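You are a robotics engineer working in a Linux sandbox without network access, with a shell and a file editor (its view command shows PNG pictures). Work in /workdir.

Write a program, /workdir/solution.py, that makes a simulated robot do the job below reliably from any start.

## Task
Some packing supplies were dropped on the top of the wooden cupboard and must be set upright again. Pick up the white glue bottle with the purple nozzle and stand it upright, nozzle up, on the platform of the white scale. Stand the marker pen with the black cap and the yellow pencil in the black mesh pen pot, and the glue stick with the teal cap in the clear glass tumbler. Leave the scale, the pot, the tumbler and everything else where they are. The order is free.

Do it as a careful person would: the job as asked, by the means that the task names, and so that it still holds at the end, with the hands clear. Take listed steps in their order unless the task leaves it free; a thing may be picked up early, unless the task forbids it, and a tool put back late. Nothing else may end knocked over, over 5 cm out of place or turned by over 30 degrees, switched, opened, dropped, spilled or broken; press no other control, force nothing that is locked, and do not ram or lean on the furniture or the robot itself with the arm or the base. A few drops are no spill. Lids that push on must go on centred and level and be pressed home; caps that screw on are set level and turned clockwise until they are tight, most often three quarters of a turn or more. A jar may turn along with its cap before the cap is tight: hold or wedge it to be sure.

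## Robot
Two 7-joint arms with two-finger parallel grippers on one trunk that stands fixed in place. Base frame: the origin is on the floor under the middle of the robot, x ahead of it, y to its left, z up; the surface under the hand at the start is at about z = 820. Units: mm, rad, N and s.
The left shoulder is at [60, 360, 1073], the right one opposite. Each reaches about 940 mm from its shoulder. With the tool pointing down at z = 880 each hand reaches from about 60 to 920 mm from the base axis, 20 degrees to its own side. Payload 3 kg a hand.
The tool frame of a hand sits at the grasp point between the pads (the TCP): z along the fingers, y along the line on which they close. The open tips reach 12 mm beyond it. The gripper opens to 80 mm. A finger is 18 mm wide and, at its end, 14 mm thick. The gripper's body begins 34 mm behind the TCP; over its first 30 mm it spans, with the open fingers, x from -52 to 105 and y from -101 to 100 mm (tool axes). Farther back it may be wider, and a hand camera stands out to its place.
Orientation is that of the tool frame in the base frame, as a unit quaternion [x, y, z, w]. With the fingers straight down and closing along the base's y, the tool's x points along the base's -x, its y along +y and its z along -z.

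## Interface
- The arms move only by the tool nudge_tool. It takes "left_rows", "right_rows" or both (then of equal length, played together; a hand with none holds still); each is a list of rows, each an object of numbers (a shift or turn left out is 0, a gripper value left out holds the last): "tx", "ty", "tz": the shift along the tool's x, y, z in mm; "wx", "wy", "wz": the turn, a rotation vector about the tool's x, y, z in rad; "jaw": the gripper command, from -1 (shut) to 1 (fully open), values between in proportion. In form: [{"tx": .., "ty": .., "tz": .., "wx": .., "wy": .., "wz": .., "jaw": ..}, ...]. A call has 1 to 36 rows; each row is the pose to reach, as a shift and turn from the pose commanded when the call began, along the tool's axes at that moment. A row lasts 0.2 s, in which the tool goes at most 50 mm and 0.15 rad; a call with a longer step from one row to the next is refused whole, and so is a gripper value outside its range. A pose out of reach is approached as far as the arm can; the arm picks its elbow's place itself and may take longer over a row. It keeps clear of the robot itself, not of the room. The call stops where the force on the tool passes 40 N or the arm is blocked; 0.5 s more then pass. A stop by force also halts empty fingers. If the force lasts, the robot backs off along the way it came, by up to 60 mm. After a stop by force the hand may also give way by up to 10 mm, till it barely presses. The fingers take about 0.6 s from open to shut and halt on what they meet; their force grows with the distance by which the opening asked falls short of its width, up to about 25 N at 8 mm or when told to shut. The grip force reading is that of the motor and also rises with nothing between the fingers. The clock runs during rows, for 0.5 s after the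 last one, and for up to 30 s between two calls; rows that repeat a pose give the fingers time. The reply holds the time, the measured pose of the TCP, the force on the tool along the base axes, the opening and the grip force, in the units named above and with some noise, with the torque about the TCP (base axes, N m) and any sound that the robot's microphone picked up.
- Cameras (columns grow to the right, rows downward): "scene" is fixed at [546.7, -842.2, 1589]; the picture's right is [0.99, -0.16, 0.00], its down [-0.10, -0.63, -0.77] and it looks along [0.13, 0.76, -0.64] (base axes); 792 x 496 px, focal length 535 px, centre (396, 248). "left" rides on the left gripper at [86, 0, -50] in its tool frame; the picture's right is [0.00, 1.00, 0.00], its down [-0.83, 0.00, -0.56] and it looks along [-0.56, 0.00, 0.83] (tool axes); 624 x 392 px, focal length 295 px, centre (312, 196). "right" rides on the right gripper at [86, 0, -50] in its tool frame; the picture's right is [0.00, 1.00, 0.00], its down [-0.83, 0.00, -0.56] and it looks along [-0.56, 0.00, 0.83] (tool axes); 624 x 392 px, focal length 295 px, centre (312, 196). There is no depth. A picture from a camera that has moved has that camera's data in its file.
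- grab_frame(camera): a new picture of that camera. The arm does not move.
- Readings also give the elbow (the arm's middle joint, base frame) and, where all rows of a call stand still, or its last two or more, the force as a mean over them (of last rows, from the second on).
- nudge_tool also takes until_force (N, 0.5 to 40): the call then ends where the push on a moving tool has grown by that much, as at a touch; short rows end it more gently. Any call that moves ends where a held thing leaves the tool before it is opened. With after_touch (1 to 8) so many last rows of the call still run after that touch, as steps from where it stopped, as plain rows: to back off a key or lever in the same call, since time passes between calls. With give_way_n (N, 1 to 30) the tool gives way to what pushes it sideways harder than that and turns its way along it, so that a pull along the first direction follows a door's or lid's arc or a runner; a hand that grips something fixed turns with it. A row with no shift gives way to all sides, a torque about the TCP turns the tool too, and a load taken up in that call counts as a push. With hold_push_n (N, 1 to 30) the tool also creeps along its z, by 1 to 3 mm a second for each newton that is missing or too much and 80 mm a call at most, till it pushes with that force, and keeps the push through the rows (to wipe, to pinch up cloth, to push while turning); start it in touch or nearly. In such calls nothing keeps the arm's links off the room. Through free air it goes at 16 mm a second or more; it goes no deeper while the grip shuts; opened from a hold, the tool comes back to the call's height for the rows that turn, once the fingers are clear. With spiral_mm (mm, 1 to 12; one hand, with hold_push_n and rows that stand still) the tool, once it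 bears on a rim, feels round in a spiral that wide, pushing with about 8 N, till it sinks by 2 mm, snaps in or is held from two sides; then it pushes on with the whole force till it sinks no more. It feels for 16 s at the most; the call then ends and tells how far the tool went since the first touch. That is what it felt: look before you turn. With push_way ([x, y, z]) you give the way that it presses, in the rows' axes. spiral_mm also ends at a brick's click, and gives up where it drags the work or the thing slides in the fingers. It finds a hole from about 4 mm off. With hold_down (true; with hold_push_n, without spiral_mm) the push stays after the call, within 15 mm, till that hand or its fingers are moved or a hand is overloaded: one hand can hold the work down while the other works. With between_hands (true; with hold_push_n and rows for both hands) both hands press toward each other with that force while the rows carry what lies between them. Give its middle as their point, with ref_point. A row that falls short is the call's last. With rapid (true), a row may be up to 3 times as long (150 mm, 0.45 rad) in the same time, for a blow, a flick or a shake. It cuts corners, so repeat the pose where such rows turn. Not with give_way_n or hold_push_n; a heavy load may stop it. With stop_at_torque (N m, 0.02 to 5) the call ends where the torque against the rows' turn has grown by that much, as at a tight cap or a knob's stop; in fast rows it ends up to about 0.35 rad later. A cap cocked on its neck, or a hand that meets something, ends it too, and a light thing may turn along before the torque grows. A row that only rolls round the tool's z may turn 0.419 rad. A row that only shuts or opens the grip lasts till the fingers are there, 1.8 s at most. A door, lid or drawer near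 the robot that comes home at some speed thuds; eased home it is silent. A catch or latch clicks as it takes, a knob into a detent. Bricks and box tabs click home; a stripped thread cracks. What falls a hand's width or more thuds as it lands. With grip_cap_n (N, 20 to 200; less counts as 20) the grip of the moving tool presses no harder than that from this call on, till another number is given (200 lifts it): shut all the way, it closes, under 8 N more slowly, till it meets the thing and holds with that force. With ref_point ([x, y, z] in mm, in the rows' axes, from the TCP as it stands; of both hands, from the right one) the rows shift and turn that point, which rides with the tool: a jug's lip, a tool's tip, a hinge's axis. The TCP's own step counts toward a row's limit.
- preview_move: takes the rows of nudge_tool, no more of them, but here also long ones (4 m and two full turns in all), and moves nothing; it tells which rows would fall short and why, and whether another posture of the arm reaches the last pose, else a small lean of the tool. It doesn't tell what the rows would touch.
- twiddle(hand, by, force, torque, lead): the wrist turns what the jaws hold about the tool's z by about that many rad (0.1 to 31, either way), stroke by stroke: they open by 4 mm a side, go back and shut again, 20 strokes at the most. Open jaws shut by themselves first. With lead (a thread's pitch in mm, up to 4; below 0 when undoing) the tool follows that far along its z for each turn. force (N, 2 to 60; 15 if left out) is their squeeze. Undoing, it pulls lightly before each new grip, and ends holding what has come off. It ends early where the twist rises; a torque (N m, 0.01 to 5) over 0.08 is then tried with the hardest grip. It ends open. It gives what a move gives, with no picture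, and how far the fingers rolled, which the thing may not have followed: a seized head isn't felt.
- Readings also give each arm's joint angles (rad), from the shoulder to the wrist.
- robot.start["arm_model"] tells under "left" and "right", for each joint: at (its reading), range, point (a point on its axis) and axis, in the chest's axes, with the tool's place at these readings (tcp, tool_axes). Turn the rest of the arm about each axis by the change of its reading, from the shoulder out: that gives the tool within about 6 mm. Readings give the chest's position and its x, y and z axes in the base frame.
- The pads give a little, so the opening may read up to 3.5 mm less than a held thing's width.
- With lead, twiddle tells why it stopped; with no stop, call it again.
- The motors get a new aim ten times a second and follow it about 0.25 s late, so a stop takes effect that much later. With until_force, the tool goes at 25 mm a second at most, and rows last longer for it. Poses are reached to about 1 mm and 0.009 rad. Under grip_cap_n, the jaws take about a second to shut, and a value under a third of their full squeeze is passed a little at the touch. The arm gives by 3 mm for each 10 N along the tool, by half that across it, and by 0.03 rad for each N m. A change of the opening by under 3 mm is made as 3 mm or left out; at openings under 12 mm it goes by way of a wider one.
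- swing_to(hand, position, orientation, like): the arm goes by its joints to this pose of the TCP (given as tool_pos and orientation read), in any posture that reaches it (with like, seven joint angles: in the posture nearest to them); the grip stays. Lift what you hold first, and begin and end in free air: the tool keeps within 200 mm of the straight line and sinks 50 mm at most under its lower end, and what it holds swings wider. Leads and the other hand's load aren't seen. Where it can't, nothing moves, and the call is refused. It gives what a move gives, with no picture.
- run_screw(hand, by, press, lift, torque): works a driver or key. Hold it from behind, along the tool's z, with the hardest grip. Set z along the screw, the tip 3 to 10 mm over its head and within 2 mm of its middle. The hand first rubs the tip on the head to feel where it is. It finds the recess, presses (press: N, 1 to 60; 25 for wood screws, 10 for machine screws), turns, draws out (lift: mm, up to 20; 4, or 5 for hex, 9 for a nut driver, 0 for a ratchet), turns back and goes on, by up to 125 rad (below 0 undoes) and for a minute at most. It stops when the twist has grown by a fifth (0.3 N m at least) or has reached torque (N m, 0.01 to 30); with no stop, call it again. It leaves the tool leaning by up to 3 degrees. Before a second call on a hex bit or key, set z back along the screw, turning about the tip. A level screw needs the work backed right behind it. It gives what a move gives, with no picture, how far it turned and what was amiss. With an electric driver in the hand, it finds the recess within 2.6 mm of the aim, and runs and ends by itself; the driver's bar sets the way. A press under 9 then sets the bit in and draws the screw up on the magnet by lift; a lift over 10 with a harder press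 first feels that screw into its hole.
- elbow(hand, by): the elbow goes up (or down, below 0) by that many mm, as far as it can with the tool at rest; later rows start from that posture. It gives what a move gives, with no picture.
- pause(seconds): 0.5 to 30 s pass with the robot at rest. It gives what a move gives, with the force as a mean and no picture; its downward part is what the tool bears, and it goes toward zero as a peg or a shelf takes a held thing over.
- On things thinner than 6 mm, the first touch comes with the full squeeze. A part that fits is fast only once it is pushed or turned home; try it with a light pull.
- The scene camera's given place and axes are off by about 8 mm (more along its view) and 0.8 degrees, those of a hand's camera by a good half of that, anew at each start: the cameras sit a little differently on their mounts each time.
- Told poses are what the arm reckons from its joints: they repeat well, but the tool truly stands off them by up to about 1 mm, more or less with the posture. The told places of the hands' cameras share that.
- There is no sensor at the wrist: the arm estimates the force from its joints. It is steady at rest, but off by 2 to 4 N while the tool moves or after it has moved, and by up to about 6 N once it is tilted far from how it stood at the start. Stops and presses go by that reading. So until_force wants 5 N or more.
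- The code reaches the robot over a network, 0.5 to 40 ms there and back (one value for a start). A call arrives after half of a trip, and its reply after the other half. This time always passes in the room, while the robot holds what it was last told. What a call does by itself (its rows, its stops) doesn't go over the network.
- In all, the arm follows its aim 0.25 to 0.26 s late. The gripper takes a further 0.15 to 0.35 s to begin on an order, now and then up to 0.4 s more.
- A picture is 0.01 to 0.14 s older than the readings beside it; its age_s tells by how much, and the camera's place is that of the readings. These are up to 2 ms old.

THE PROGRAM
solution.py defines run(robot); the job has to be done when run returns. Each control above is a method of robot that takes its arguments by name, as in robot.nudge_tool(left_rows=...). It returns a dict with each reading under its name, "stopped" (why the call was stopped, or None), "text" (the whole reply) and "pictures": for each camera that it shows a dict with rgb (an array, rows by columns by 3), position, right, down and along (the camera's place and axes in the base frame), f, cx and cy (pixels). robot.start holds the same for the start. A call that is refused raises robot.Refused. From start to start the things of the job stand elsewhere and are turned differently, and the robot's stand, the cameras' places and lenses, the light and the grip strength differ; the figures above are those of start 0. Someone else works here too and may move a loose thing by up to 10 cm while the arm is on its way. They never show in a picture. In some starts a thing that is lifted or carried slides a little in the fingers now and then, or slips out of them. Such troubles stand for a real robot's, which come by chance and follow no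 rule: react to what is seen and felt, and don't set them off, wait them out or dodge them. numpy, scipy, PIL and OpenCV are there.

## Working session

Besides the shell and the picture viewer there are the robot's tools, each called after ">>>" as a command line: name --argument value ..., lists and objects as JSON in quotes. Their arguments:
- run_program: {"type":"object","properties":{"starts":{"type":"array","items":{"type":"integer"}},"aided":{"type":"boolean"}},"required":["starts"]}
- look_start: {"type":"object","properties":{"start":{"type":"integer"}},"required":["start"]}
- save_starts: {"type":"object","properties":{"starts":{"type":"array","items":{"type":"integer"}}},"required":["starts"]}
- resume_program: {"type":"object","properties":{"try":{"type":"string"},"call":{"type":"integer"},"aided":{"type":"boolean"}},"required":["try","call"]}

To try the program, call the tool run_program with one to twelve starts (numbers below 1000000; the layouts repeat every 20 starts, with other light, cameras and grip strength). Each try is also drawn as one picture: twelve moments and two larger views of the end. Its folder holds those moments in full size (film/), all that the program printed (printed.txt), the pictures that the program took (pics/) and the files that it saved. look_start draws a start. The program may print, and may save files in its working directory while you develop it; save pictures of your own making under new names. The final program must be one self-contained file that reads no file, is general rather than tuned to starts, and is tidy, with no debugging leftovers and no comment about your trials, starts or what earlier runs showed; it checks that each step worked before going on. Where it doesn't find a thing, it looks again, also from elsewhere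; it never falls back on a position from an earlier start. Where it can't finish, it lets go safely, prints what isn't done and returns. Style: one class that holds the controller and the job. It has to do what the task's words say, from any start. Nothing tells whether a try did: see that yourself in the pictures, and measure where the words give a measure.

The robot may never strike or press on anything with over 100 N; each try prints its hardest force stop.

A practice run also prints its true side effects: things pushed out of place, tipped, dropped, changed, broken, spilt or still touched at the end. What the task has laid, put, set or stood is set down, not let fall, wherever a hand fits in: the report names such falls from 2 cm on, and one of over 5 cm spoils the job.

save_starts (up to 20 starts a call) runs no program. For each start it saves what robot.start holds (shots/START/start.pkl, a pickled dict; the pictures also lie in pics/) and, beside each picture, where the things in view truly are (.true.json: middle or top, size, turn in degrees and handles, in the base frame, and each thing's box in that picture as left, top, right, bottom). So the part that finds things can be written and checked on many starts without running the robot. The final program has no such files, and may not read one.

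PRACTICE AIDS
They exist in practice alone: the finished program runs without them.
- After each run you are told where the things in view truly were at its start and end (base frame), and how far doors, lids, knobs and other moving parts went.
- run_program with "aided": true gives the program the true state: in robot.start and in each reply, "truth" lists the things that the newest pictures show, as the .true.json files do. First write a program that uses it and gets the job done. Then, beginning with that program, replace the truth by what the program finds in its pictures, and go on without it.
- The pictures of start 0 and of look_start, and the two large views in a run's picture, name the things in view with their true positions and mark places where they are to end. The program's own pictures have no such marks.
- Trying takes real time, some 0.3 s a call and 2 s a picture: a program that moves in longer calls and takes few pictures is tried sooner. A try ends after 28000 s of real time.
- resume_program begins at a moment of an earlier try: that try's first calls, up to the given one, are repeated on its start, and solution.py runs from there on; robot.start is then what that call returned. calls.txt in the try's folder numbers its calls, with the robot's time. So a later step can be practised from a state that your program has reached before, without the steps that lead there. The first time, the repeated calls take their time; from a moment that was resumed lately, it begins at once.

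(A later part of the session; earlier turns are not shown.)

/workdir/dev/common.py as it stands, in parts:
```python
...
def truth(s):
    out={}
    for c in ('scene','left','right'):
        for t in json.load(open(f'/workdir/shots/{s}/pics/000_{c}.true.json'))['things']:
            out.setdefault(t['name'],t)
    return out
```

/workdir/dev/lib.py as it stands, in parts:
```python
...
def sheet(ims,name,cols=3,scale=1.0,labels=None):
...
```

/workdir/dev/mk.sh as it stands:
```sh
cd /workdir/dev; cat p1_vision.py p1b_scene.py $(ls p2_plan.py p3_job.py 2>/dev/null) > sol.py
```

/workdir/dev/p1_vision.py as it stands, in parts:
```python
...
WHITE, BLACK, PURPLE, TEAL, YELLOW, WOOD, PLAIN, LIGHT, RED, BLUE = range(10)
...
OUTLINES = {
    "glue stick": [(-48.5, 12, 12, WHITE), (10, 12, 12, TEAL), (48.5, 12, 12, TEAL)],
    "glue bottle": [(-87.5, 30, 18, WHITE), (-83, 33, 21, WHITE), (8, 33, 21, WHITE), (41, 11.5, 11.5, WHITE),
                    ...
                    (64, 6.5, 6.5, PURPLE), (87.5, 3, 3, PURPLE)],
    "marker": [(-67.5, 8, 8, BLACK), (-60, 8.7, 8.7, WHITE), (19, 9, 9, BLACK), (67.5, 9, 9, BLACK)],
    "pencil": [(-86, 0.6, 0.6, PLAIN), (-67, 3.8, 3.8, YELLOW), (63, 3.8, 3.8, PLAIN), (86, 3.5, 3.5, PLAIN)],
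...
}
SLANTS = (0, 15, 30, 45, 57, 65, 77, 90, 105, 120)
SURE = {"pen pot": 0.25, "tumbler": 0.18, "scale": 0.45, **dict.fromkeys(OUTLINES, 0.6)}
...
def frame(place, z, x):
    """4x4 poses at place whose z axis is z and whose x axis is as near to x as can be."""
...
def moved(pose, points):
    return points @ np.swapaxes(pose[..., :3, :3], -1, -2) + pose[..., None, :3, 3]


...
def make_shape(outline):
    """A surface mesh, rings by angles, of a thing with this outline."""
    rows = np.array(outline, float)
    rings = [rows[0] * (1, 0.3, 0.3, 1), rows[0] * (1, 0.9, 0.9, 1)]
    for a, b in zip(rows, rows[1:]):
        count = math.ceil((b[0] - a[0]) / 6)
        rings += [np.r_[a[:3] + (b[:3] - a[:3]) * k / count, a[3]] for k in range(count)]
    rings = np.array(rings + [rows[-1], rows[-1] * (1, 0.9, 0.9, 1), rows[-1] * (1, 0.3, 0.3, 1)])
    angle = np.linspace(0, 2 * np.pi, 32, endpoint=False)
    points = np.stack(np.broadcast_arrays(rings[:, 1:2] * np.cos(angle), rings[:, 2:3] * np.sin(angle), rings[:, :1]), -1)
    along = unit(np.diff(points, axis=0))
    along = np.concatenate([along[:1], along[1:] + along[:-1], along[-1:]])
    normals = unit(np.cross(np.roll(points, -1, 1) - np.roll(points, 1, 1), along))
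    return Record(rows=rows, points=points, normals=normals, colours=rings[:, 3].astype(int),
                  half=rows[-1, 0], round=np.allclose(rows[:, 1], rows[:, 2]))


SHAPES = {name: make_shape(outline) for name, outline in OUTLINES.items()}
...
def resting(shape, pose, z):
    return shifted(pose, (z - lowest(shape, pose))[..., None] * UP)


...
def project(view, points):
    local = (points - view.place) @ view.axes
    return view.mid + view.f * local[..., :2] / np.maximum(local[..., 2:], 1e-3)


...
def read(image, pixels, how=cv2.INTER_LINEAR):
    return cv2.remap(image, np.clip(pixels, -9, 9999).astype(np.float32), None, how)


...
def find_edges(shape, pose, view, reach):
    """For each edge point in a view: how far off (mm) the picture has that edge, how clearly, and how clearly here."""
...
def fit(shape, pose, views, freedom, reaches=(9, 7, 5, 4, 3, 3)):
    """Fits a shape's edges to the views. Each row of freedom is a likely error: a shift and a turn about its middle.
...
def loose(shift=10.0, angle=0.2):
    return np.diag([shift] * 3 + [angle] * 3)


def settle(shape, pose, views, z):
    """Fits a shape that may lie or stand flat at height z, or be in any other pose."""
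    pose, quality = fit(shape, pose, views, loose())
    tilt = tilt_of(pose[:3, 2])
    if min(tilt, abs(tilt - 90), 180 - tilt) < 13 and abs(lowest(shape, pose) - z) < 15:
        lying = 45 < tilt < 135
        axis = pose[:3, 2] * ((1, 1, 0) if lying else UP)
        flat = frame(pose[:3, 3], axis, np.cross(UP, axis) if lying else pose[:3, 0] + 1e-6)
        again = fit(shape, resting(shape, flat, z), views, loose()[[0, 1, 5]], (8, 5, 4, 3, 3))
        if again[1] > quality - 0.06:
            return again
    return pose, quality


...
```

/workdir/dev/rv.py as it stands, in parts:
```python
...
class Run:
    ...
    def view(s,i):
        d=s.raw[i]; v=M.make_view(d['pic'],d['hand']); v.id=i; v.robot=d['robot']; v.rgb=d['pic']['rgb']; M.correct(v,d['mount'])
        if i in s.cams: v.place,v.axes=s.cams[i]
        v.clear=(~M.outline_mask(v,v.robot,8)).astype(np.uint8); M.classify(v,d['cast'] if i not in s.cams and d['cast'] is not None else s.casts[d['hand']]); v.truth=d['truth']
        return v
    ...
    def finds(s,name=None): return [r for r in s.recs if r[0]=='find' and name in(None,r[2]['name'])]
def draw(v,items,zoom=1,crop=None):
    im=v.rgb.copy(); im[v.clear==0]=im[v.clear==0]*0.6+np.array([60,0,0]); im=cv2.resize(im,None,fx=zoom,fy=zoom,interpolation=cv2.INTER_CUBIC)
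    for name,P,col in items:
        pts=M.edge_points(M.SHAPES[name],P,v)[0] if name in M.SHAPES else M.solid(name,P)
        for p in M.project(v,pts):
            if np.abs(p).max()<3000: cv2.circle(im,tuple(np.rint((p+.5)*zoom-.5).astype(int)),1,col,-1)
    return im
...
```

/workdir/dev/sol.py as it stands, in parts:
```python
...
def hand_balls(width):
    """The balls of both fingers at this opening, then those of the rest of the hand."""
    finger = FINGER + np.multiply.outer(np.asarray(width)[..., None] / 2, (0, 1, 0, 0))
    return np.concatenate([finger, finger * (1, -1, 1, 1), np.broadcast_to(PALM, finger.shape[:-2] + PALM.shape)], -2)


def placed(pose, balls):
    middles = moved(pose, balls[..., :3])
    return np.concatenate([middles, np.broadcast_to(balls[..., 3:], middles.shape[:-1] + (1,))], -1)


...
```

View /workdir/view/a.png

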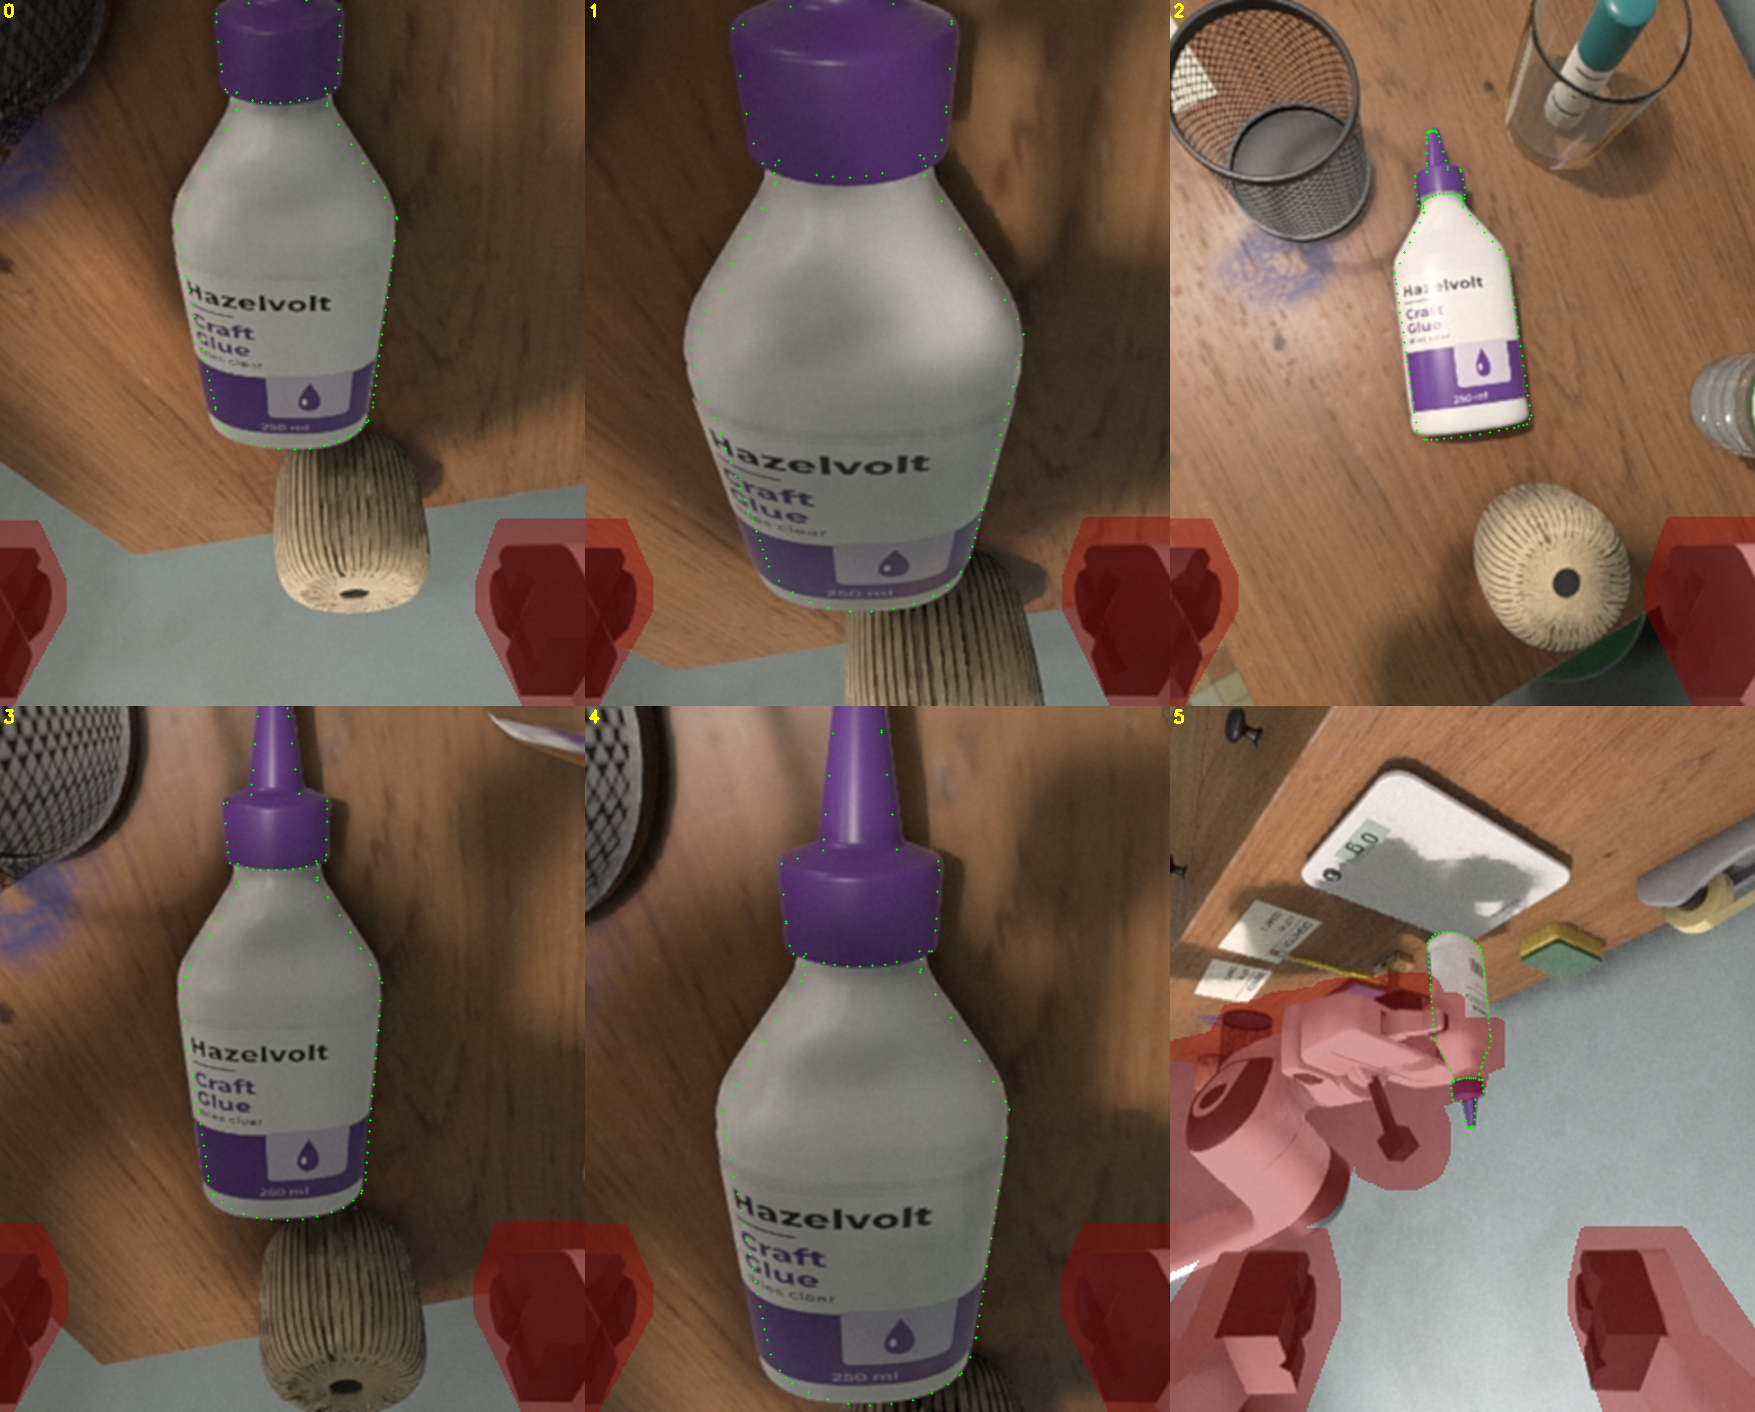

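```bash
cd /workdir/dev; python - <<'EOF'
s=open('p1_vision.py').read()
s=s.replace('''    points = np.stack(np.broadcast_arrays(rings[:, 1:2] * np.cos(angle), rings[:, 2:3] * np.sin(angle), rings[:, :1]), -1)
''','''    power = 2 + BOXY[0] * (rings[:, 1:2] / rings[:, 2:3] - 1)
    bulge = (np.abs(np.cos(angle)) ** power + np.abs(np.sin(angle)) ** power) ** (-1 / power)
    points = np.stack(np.broadcast_arrays(rings[:, 1:2] * bulge * np.cos(angle), rings[:, 2:3] * bulge * np.sin(angle),
                                          rings[:, :1]), -1)
''').replace("SLANTS = (","BOXY = [1.0]\nSLANTS = (")
open('p1_vision.py','w').write(s)
EOF
sh mk.sh; cat > t6.py <<'EOF'
from rv import *
from scipy.optimize import minimize
R=Run('007'); sh=M.SHAPES['glue bottle']; W,Pu=M.WHITE,M.PURPLE
G=[]
for ids in ([55,56,57,58,59],[65,66]):
    V=[R.view(i) for i in ids]
    P=[r[2]['result'][0] for r in R.finds('glue bottle') if r[2]['ids']==[ids[-1]]][0]
    ax=P[:3,2]*(1,1,0); P=M.resting(sh,M.frame(P[:3,3],ax,np.cross(M.UP,ax)),820.4)
    G.append([P,V,np.diag([2,2,.5,.01,.01,.05])])
for ids in([68,69],[70,71],[78,79]):
    V=[R.view(i) for i in ids]
    if ids[0]<78:
        g=[r[2] for r in R.recs if r[0]=='grip' and ids[0] in r[2]['ids']][0]; P=g['tool']@np.linalg.inv(g['held'].grasp.pose)
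    else: P=[r[2]['result'][0] for r in R.finds('glue bottle') if r[2]['ids']==ids][0]
    P=M.fit(sh,P,V,M.loose())[0]
    G.append([P,V,np.diag([2,2,2,.03,.03,.05])])
x0=np.array([1,33,8,20,27,41,11.5,47,14,62,6.5,3,-83,30,64.]); sc=np.array([.5,.5,2,2,1,2,.5,1,.5,1,.5,.5,1,1,1])
def shape(x):
    M.BOXY[0]=x[0]; t=lambda w:x[6]+(21-x[6])*(w-x[6])/(x[1]-x[6])
    return M.make_shape([(-87.5,x[13],x[13]-12,W),(x[12],x[1],21,W),(x[2],x[1],21,W),(x[3],x[4],t(x[4]),W),(x[5],x[6],x[6],W),(x[7],x[6],x[6],Pu),(x[7]+.5,x[8],x[8],Pu),(x[9],x[8],x[8],Pu),(max(x[14],x[9]+.3),x[10],x[10],Pu),(87.5,x[11],x[11],Pu)])
def cost(u):
    s=shape(x0+u*sc); c=0
    for P,V,_ in G:
        for v in V:
            e=M.find_edges(s,P,v,4)
            if e: w=e[3]**2; c+=(w*(1-1/(1+(e[2]/1.2)**2))).sum()/w.sum()
    return c+0.003*(u**2).sum()
u=np.zeros(len(x0))
for it in range(5):
    s=shape(x0+u*sc)
    for g in G: g[0],q=M.fit(s,g[0],g[1],g[2]); print(g[0][:3,3]-g[1][0].truth['craft glue bottle']['centre'],round(q,2),end=' ')
    best=cost(u)
    for st in(1,.5,.25):
        for k in range(len(u)):
            for d in(st,-st):
                while True:
                    t=u.copy(); t[k]+=d; c=cost(t)
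                    if c<best: u,best=t,c
                    else: break
    print('\n',round(best,2),x0+u*sc)
s=shape(x0+u*sc); M.SHAPES['glue bottle']=s
sheet([draw(G[a][1][b],[('glue bottle',G[a][0],(0,255,0))],2)[:,300:950] for a,b in((0,0),(0,1),(1,1),(2,0),(2,1),(4,1))],'a',3,.9)
EOF
time python t6.py
```

```text
[-0.6 -1.8  2.5] 0.92 [-0.3 -2.6  2.1] 0.92 [-0.3 -2.2 -1.2] 0.71 [-0.4 -3.2 -1.1] 0.73 [ 0.5 -3.2  4.2] 0.64 
 2.2 [  1.   33.4   8.   18.5  28.   43.   12.1  46.5  14.   61.5   7.2   2.4 -82.   30.2  65. ]
[-0.7 -1.9  2.2] 0.92 [-0.2 -2.2  2.4] 0.92 [-0.2 -2.4 -1.6] 0.76 [-0.1 -3.2 -1.7] 0.78 [ 0.9 -2.4  3.6] 0.65 
 2.13 [  1.   33.4   9.   18.5  28.   43.   12.2  46.2  14.   61.5   7.2   2.5 -82.   30.2  65. ]
[-0.7 -1.8  2.1] 0.92 [-0.1 -2.1  2.3] 0.92 [-0.2 -2.4 -1.6] 0.75 [-0.1 -3.2 -1.8] 0.76 [ 1.1 -2.   3. ] 0.65 
 2.01 [  1.   33.4   9.5  19.   27.8  42.5  12.5  46.2  14.   61.5   7.    2.6 -82.   30.2  66. ]
[-0.7 -1.8  1.9] 0.92 [-0.1 -2.1  2.2] 0.93 [-0.2 -2.3 -1.7] 0.75 [-0.1 -3.1 -2. ] 0.77 [ 1.1 -2.   2.9] 0.64 
 2.01 [  1.   33.4   9.5  19.5  27.5  42.5  12.5  46.2  14.1  61.5   7.    2.8 -82.2  30.2  66. ]
[-0.7 -1.9  1.9] 0.91 [-0.1 -2.1  2.1] 0.93 [-0.2 -2.3 -1.8] 0.75 [-0.1 -3.  -2. ] 0.77 [ 1.1 -1.9  2.7] 0.65 
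 1.98 [  1.   33.4  10.   19.5  27.5  42.5  12.5  46.   14.1  60.8   6.9   2.8 -82.2  30.2  66. ]
real	0m8.195s
user	0m8.052s
sys	0m0.329s
```

View /workdir/view/a.png

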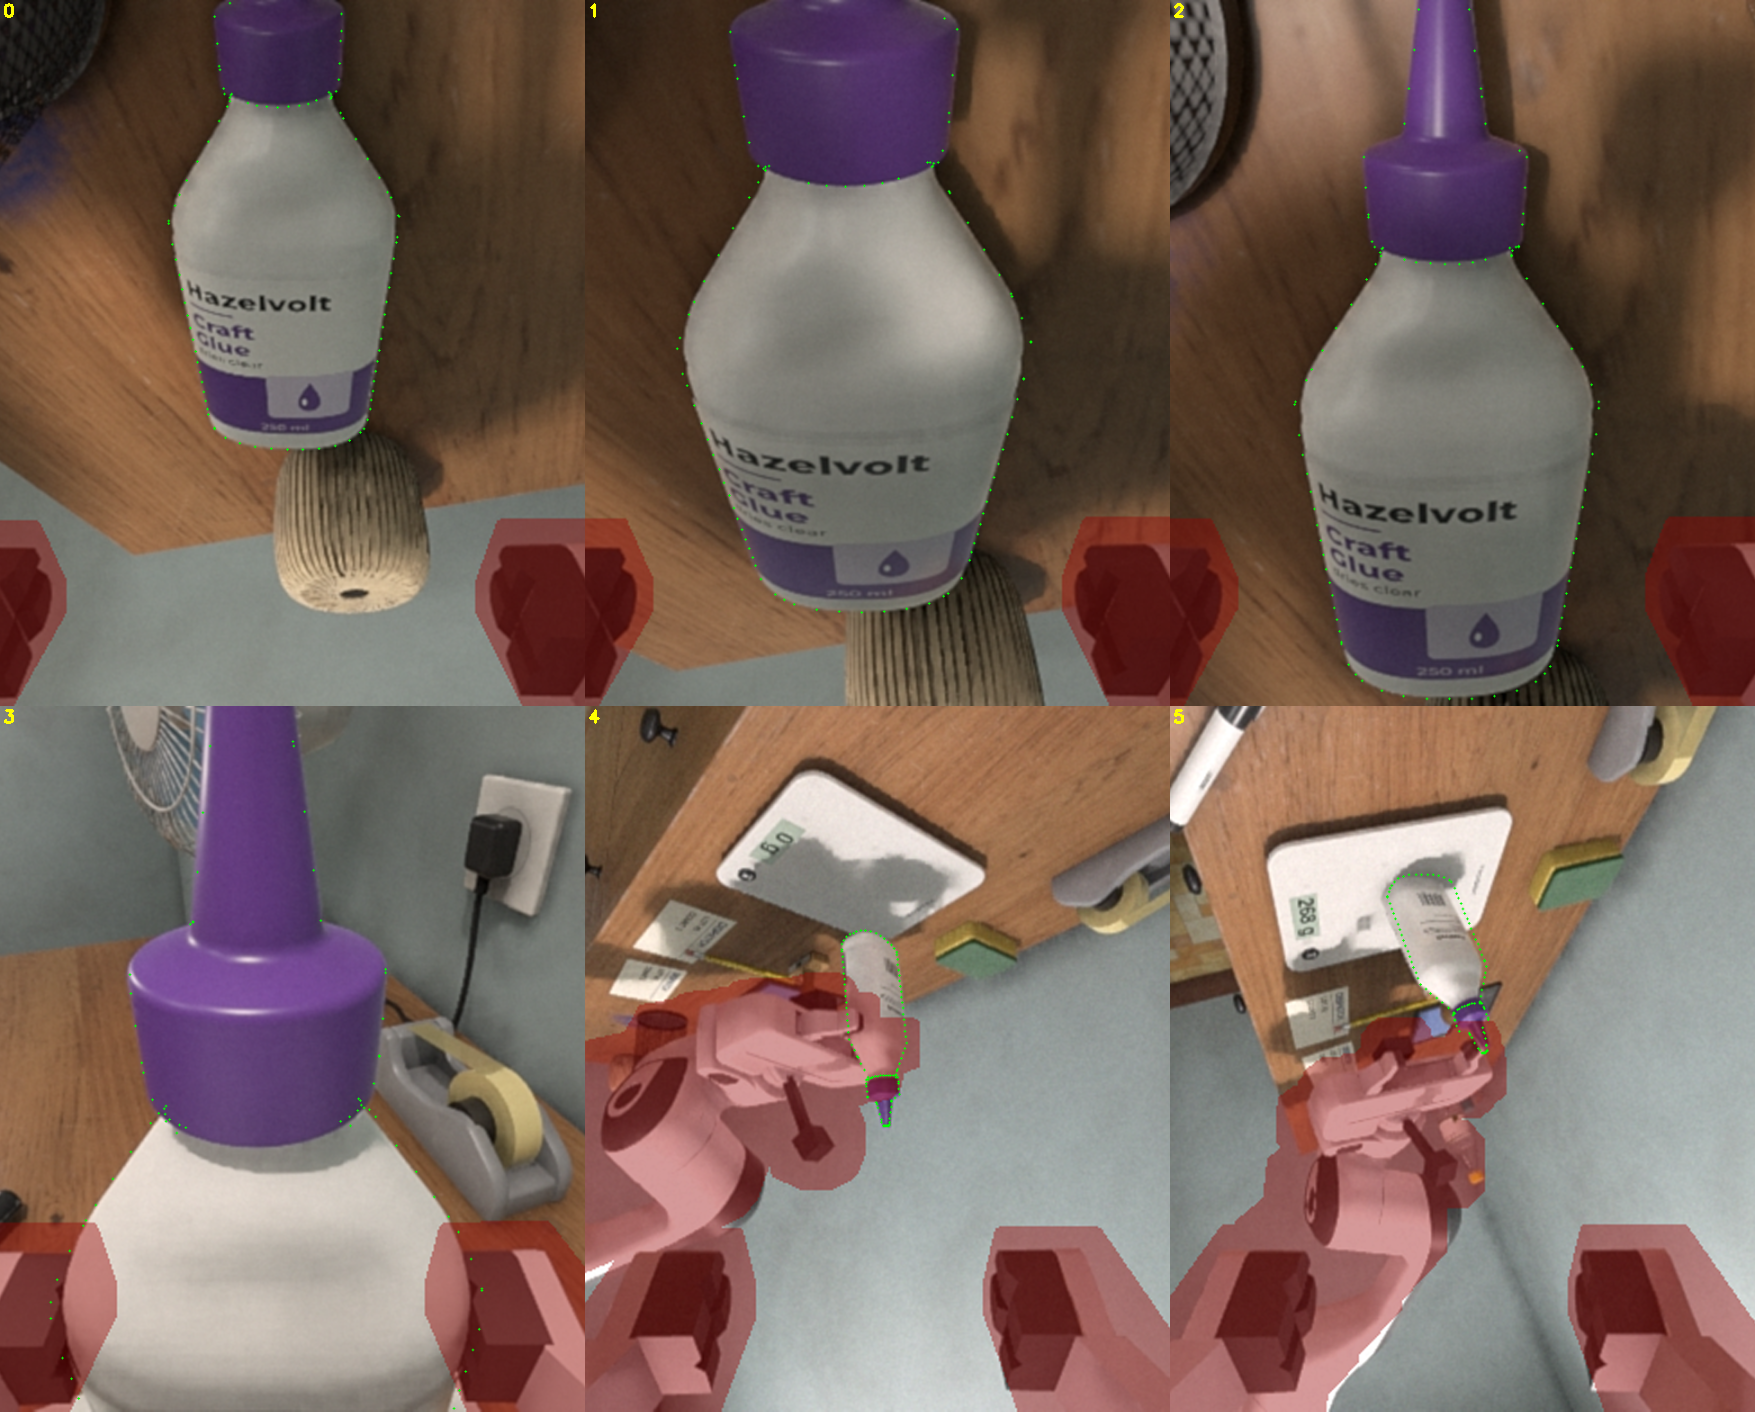

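```bash
cd /workdir/dev; cat > t6.py <<'EOF'
from rv import *
R=Run('007'); sh=M.SHAPES['glue stick']; W,T=M.WHITE,M.TEAL
G=[]
for ids in ([17,18],[29,30],[41,42],[46,47,48,49]):
    V=[R.view(i) for i in ids]
    P=M.frame(np.array(V[0].truth['glue stick']['centre'])+(0,0,.9),M.UP,(1,0,0))
    G.append([P,V,np.diag([2,2,.3,.002,.002,.05])])
x0=np.array([12,12,10,48.5,48.5,1]); sc=np.array([.3,.3,1,1,1,1])
def shape(x): return M.make_shape([(-x[3],x[0],x[0],W),(x[2]-.3,x[0],x[0],T),(x[2],x[1],x[1],T),(x[4]-max(x[5],.1),x[1],x[1],T),(x[4],x[1]-x[5],x[1]-x[5],T)])
def cost(u):
    s=shape(x0+u*sc); c=0
    for P,V,_ in G:
        for v in V:
            e=M.find_edges(s,P,v,4)
            if e: w=e[3]**2; c+=(w*(1-1/(1+(e[2]/1.2)**2))).sum()/w.sum()
    return c+0.003*(u**2).sum()
u=np.zeros(len(x0))
for it in range(5):
    s=shape(x0+u*sc)
    for g in G: g[0],q=M.fit(s,g[0],g[1],g[2]); print(g[0][:3,3]-g[1][0].truth['glue stick']['centre'],round(q,2),end=' ')
    best=cost(u)
    for st in(1,.5,.25):
        for k in range(len(u)):
            for d in(st,-st):
                while True:
                    t=u.copy(); t[k]+=d; c=cost(t)
                    if c<best: u,best=t,c
                    else: break
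    print('\n',round(best,2),(x0+u*sc).round(2).tolist())
s=shape(x0+u*sc); M.SHAPES['glue stick']=s
sheet([draw(G[a][1][b],[('glue stick',G[a][0],(0,255,0))],3)[200:1000,700:1200] for a,b in((0,0),(0,1),(3,3))]+[draw(R.view(80),[('marker',R.finds('marker')[-1][2]['result'][0],(0,255,0))],3)[100:900,700:1200]],'a',4,.9)
EOF
time python t6.py
```

```text
[-1.2 -1.8  0.5] 0.9 [-1.5 -1.9  0.4] 0.9 [-0.7 -2.5  0.5] 0.9 [ 0.1 -1.4  0.3] 0.85 
 1.76 [12.6, 11.32, 13.75, 46.75, 48.5, 1.0]
[-1.2 -1.5  0.4] 0.77 [-1.4 -1.6  0.3] 0.77 [-0.7 -2.   0.4] 0.77 [ 0.2 -1.3  0. ] 0.73 
 1.67 [12.6, 11.32, 13.75, 47.25, 48.25, 0.75]
[-1.1 -1.3  0.2] 0.77 [-1.4 -1.3  0.2] 0.76 [-0.6 -1.8  0.3] 0.77 [ 0.2 -1.2 -0. ] 0.73 
 1.61 [12.68, 11.32, 13.75, 47.25, 48.0, 0.75]
[-1.1 -1.   0.1] 0.76 [-1.3 -1.2  0.2] 0.76 [-0.6 -1.7  0.3] 0.77 [ 0.2 -1.2  0. ] 0.73 
 1.63 [12.75, 11.32, 13.75, 47.25, 48.0, 0.75]
[-1.1 -0.9  0. ] 0.76 [-1.3 -1.1  0.2] 0.76 [-0.5 -1.6  0.3] 0.77 [ 0.2 -1.2  0.1] 0.73 
 1.61 [12.75, 11.4, 13.5, 47.5, 47.75, 0.5]
real	0m4.063s
user	0m4.066s
sys	0m0.224s
```

View /workdir/view/a.png

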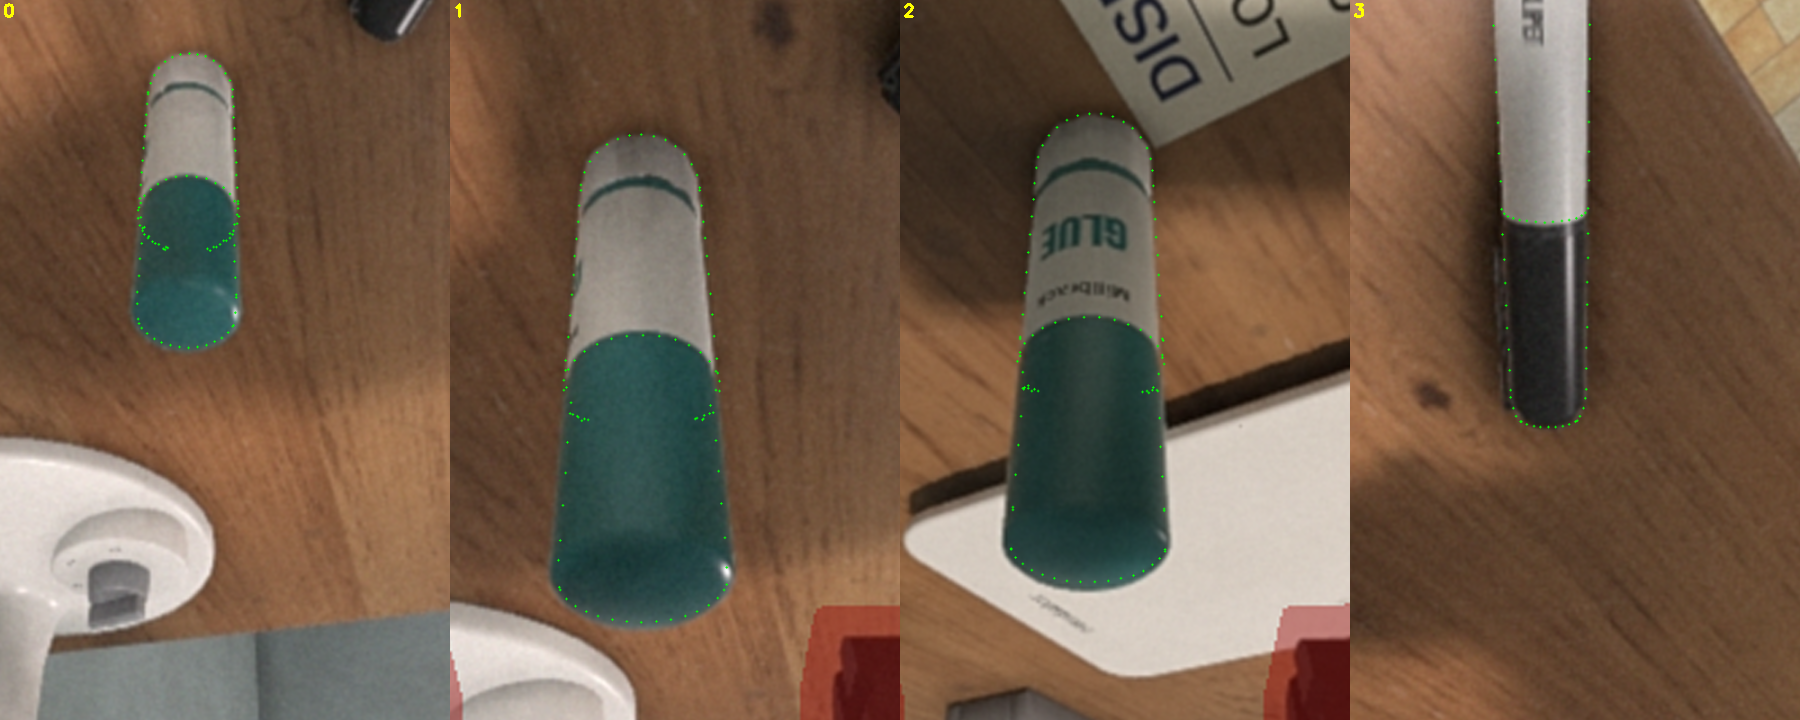

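```bash
cd /workdir/dev; python - <<'EOF'
s=open('p1_vision.py').read()
a=s.index('    "glue stick": [(-48.5'); b=s.index('    "marker": [(-67.5')
s=s[:a]+'''    "glue stick": [(-48.5, 12.2, 12.2, WHITE), (13.5, 12.2, 12.2, TEAL), (48.5, 12, 12, TEAL)],
    "glue bottle": [(-87.5, 30, 18, WHITE), (-82, 33, 21, WHITE), (4, 33, 21, WHITE), (12, 31.5, 20.3, WHITE),
                    (20, 27.3, 18.5, WHITE), (42.5, 12.5, 12.5, WHITE), (46, 12.5, 12.5, PURPLE),
                    (46.5, 14.2, 14.2, PURPLE), (61, 14.2, 14.2, PURPLE), (65, 7, 7, PURPLE), (87.5, 2.8, 2.8, PURPLE)],
'''+s[b:]
s=s.replace("BOXY = [1.0]\n","").replace("power = 2 + BOXY[0] * (rings[:, 1:2] / rings[:, 2:3] - 1)","power = 1 + rings[:, 1:2] / rings[:, 2:3]")
s=s.replace('"""A surface mesh, rings by angles, of a thing with this outline."""','"""A surface mesh, rings by angles, of a thing with this outline; flat rings are boxier than ellipses."""')
s=s.replace("if again[1] > quality - 0.06:","if again[1] > quality - 0.12:")
open('p1_vision.py','w').write(s)
EOF
sh mk.sh; cat t3.py t4.py t5.py t2.py data.py
```

```text
import sys,time,sol as M,lib,common,os
from data import *
from scipy import ndimage
np.set_printoptions(precision=1,suppress=True,linewidth=220)
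def world(s):
    f=f'/workdir/dev/world_{s}.pkl'
    if not os.path.exists(f):
        V,T,z,m=views(s,M); x,y=M.find_top(V,z); W=M.Record(z=z,x=x,y=y,poses={},other=None)
        p,sc=M.find_scale(V,z,x,y); W.poses['scale']=p; known=[]
        for n,sh in M.SHAPES.items():
            c,a=true_pose(T[NAMES[n]]); P=M.frame(c,a,np.cross([0,1e-3,1],a))
            if n!='pencil': P=M.resting(sh,P,z)
            else: P[2,3]=z+3.8
            W.poses[n]=P; known.append(M.moved(P,sh.points.reshape(-1,3)))
        for n,c in M.CUPS.items():
            W.poses[n]=M.frame(np.r_[T[n]['centre'][:2],z],M.UP,[1,0,0])
            ring=M.heading(np.arange(0,360,15))*41+np.r_[T[n]['centre'][:2],z]; known.append(np.r_[ring,ring+[0,0,98]])
        known.append(M.moved(p,np.stack(M.combinations([-111,111],[-86,86],[0,19]),-1)))
        for v in V: v.known=M.outline_mask(v,known,3).astype(np.uint8)
        H=M.carve(V,W); o=np.array(T['kitchen scale']['centre'])-[696,250,829]
        g=M.level_grid(z,M.CELL); H[(g[...,0]<720+o[0])&(g[...,1]>300+o[1])]=False   # stand-in for the side view
        W.clutter=(ndimage.distance_transform_edt(~H)*M.CELL).astype(np.float32); pickle.dump(W,open(f,'wb'))
    W=pickle.load(open(f,'rb')); st=common.load(s)
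    W.arms={h:M.make_arm(st['arm_model'][h],np.array(st['chest position']),np.eye(4)) for h in M.HANDS}
    W.postures={h:np.array(st[h+'_joint angles']) for h in M.HANDS}
    return W
def d(o):
    g=o.grasp; return f"s{g.pose[2,3]:.0f} phi{M.tilt_of(-g.pose[:3,2]):.0f} w{g.width:.0f}/{o.opening:.0f}"
def e(o): return f"[t{M.tilt_of(-o.tool[:3,2]):.0f} cam{'v' if o.tool[2,0]<-.05 else '^'} c{o.cost:.1f}]"
if __name__=='__main__':
  for s in map(int,sys.argv[1:]):
    W=world(s)
    for n in (['glue bottle','glue stick'] if s in(10,11,12) else ['glue stick','glue bottle'])+['marker','pencil']:
        line=f'{s:2d} {n[-6:]:6}'; t=time.time()
        for k in range(3):
            p=M.plan_move(W,n)
            if p is None: line+=' NONE'; break
            c,take,home,put=p; line+=f" | {take.hand[0]} {d(take)} {e(take)}->{e(put)}"+('' if home else f' @{put.thing[:2,3].astype(int)} z{put.thing[2,2]:.0f}')
            W.poses[n]=put.thing
            if home: break
        print(line,f'{time.time()-t:.0f}s',flush=True)
from t3 import *
for a in sys.argv[1:]:
    s,n=a.split(':'); W=world(int(s)); n=[k for k in M.SHAPES if n in k][0]
    poses,bias,rise=M.goal_poses(W,n); print(a,'goals',len(poses),np.min(bias) if len(poses) else None)
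    for h in M.HANDS:
        t=M.options_for(W,h,n,M.rolled(M.SHAPES[n],W.poses[n])[None],M.GRASPS[n],tries=4)
        en=M.options_for(W,h,n,poses[None],M.GRASPS[n],rise,bias,tries=6)
        print(' ',h,'take',len(t),[d(o)+e(o) for o in sorted(t.values(),key=lambda o:o.cost)[:4]])
        print(' ',h,'end',len(en),[d(o)+e(o) for o in sorted(en.values(),key=lambda o:o.cost)[:4]])
from t3 import *
import copy
for a in sys.argv[1:]:
    s,n=a.split(':'); W0=world(int(s)); n=[k for k in M.SHAPES if n in k][0]; W=M.without(W0,n); R=[]
    for g in M.GRASPS[n]:
        for P in M.rolled(M.SHAPES[n],W0.poses[n]):
            T=P@g.pose
            if T[2,2]>0.1: continue
            B=M.placed(T,M.hand_balls(min(g.width+14,80))); c=M.clearance(W,B[:,None],M.FINGERS[:,None]); k=c.argmin()
            W2=copy.copy(W); W2.poses={}; c2=M.clearance(W2,B[k][None,None],M.FINGERS[k])[0]
            r=min(M.reach_cost(W.arms[h],T) for h in M.HANDS)
            if np.isfinite(r): R.append((c[k],f"s{g.pose[2,3]:.0f} phi{M.tilt_of(-g.pose[:3,2]):.0f} w{g.width:.0f} z{T[:3,2]} x{T[:3,0]} ball{M.hand_balls(80.)[k]} {'clutter' if abs(c2-c[k])<1e-6 else 'thing'} r{r:.1f}"))
    print(a)
    for c,t in sorted(R)[::-1][:5]: print('  %.1f'%c,t)
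import sys,time,sol as M,lib
from data import *
np.set_printoptions(precision=1,suppress=True,linewidth=220)
ims=[];kk=[]
for s in map(int,sys.argv[2:]):
    V,T,z,m=views(s,M); V=V[:int(sys.argv[1])]; o=np.array(T['kitchen scale']['centre'])-[696,250,829]
    t=time.time(); x,y=M.find_top(V,z); W=M.Record(z=z,x=x,y=y)
    p,sc=M.find_scale(V,z,x,y); t1=time.time()
    known=[]
    for n,sh in M.SHAPES.items():
        c,a=true_pose(T[NAMES[n]]); P=M.frame(c,a,np.cross([0,1e-3,1],a)); known.append(M.moved(P,sh.points.reshape(-1,3)))
    for n,c in M.CUPS.items():
        ring=M.heading(np.arange(0,360,15))*41+np.r_[T[n]['centre'][:2],z]; known.append(np.r_[ring,ring+[0,0,98]])
    known.append(M.moved(p,np.stack(M.combinations([-111,111],[-86,86],[0,19]),-1)))
    for v in V: v.known=M.outline_mask(v,known,3).astype(np.uint8)
    H=M.carve(V,W)
    print(s,np.array(x)-o[0],np.array(y)-o[1],p[:2,3]-o[:2],p[:2,0],'%.2f'%sc,'%.1f %.1f'%(t1-t,time.time()-t1))
    h=(H*(np.arange(H.shape[2])+1)).max(2)*M.CELL
    im=cv2.applyColorMap(np.uint8(np.sqrt(h/440)*255),cv2.COLORMAP_TURBO)[...,::-1].copy(); im[h==0]=0
    im=cv2.resize(im,None,fx=3,fy=3,interpolation=0)
    for k in known:
        cv2.polylines(im,[cv2.convexHull(np.int32((k[:,1::-1]-[M.ROOM_Y[0],M.ROOM_X[0]])/M.CELL*3+1))],True,(255,255,255))
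    ims.append(im)
    if not kk: kk=[np.clip(v.rgb*0.6+v.kind[...,None]*np.array([-70,30,0])+30,0,255) for v in V[-8:]]
lib.sheet(ims,'a',2,1.0,sys.argv[2:]); lib.sheet(kk,'b',4,0.7)
import pickle,glob,os,numpy as np,cv2
from scipy.spatial.transform import Rotation as Rot
NAMES={'glue stick':'glue stick','glue bottle':'craft glue bottle','marker':'marker pen','pencil':'pencil'}
def survey(s):
    f=glob.glob(f'/workdir/runs/00[56]_start{s%20+20}/log.pkl')[0]
    L=pickle.load(open(f,'rb'))
    T={t['name']:t for p in L for t in p['truth']+p['truth0']}
    return L,T
def views(s,M):
    L,T=survey(s); V=[M.make_view(p,p['cam']) for p in L]
    m,z,P=pickle.load(open(f'/workdir/dev/cache_{s}.pkl','rb'))
    for v,p,l in zip(V,P,L):
        v.place,v.axes=p; v.rgb=l['rgb']; v.st=l['st']
        P=np.eye(4); P[:3,3]=v.st[v.hand+'_tool_pos']; P[:3,:3]=Rot.from_quat(v.st[v.hand+'_orientation']).as_matrix()
        B=M.placed(P,M.hand_balls(80.)); n=len(M.FINGER)
        v.clear[M.outline_mask(v,[M.skin(B[:n]),M.skin(B[n:2*n])],11)]=0
    for h in M.HANDS:
        mine=[v for v in V if v.hand==h]; c=M.colour_cast(mine,z)
        for v in mine: M.classify(v,c)
    return V,T,z,m
def true_pose(t):
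    """centre, axis (toward cap/nozzle/eraser)"""
    c=np.array(t['centre'],float); y=np.radians(t['yaw']); k=np.radians(t['tilt']); n=t['name']
    if 'bottle' in n:
        a=np.array([-np.sin(y)*np.sin(k),np.cos(y)*np.sin(k),np.cos(k)])
        if a[1]<0: a[:2]*=-1
    elif 'stick' in n: a=np.array([0,0,1.])
    else: a=np.array([np.cos(y),np.sin(y),0])*(-1 if n=='pencil' else 1)
    return c,a
```

```bash
cd /workdir/dev; cat > t6.py <<'EOF'
from rv import *
R=Run('007'); ims=[]
for r in R.recs:
    if r[0]=='grip' and len(r[2]['ids'])==2 and r[2]['ids'][1] in(45,52,69,71):
        v=R.view(r[2]['ids'][1]); T=r[2]['tool']; z=4
        im=cv2.resize(v.rgb,None,fx=z,fy=z,interpolation=cv2.INTER_CUBIC)
        B=M.placed(T,M.hand_balls(r[2]['held'].grasp.width)); B[2*len(M.FINGER)+13,3]=23
        for b in B[2*len(M.FINGER):-2]:
            p=(M.project(v,b[:3])+.5)*z-.5; d=(b[:3]-v.place)@v.axes[:,2]
            cv2.circle(im,tuple(np.rint(p).astype(int)),int(b[3]*v.f/d*z),(0,255,0),1)
        c=((M.project(v,M.moved(T,np.array([[20,0,-60.]]))[0])+.5)*z).astype(int); im=np.pad(im,((400,400),(400,400),(0,0)))
        ims.append(im[c[1]:c[1]+800,c[0]:c[0]+800])
sheet(ims,'a',2,.9)
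EOF
python t6.py
```

```text
(no output)
```

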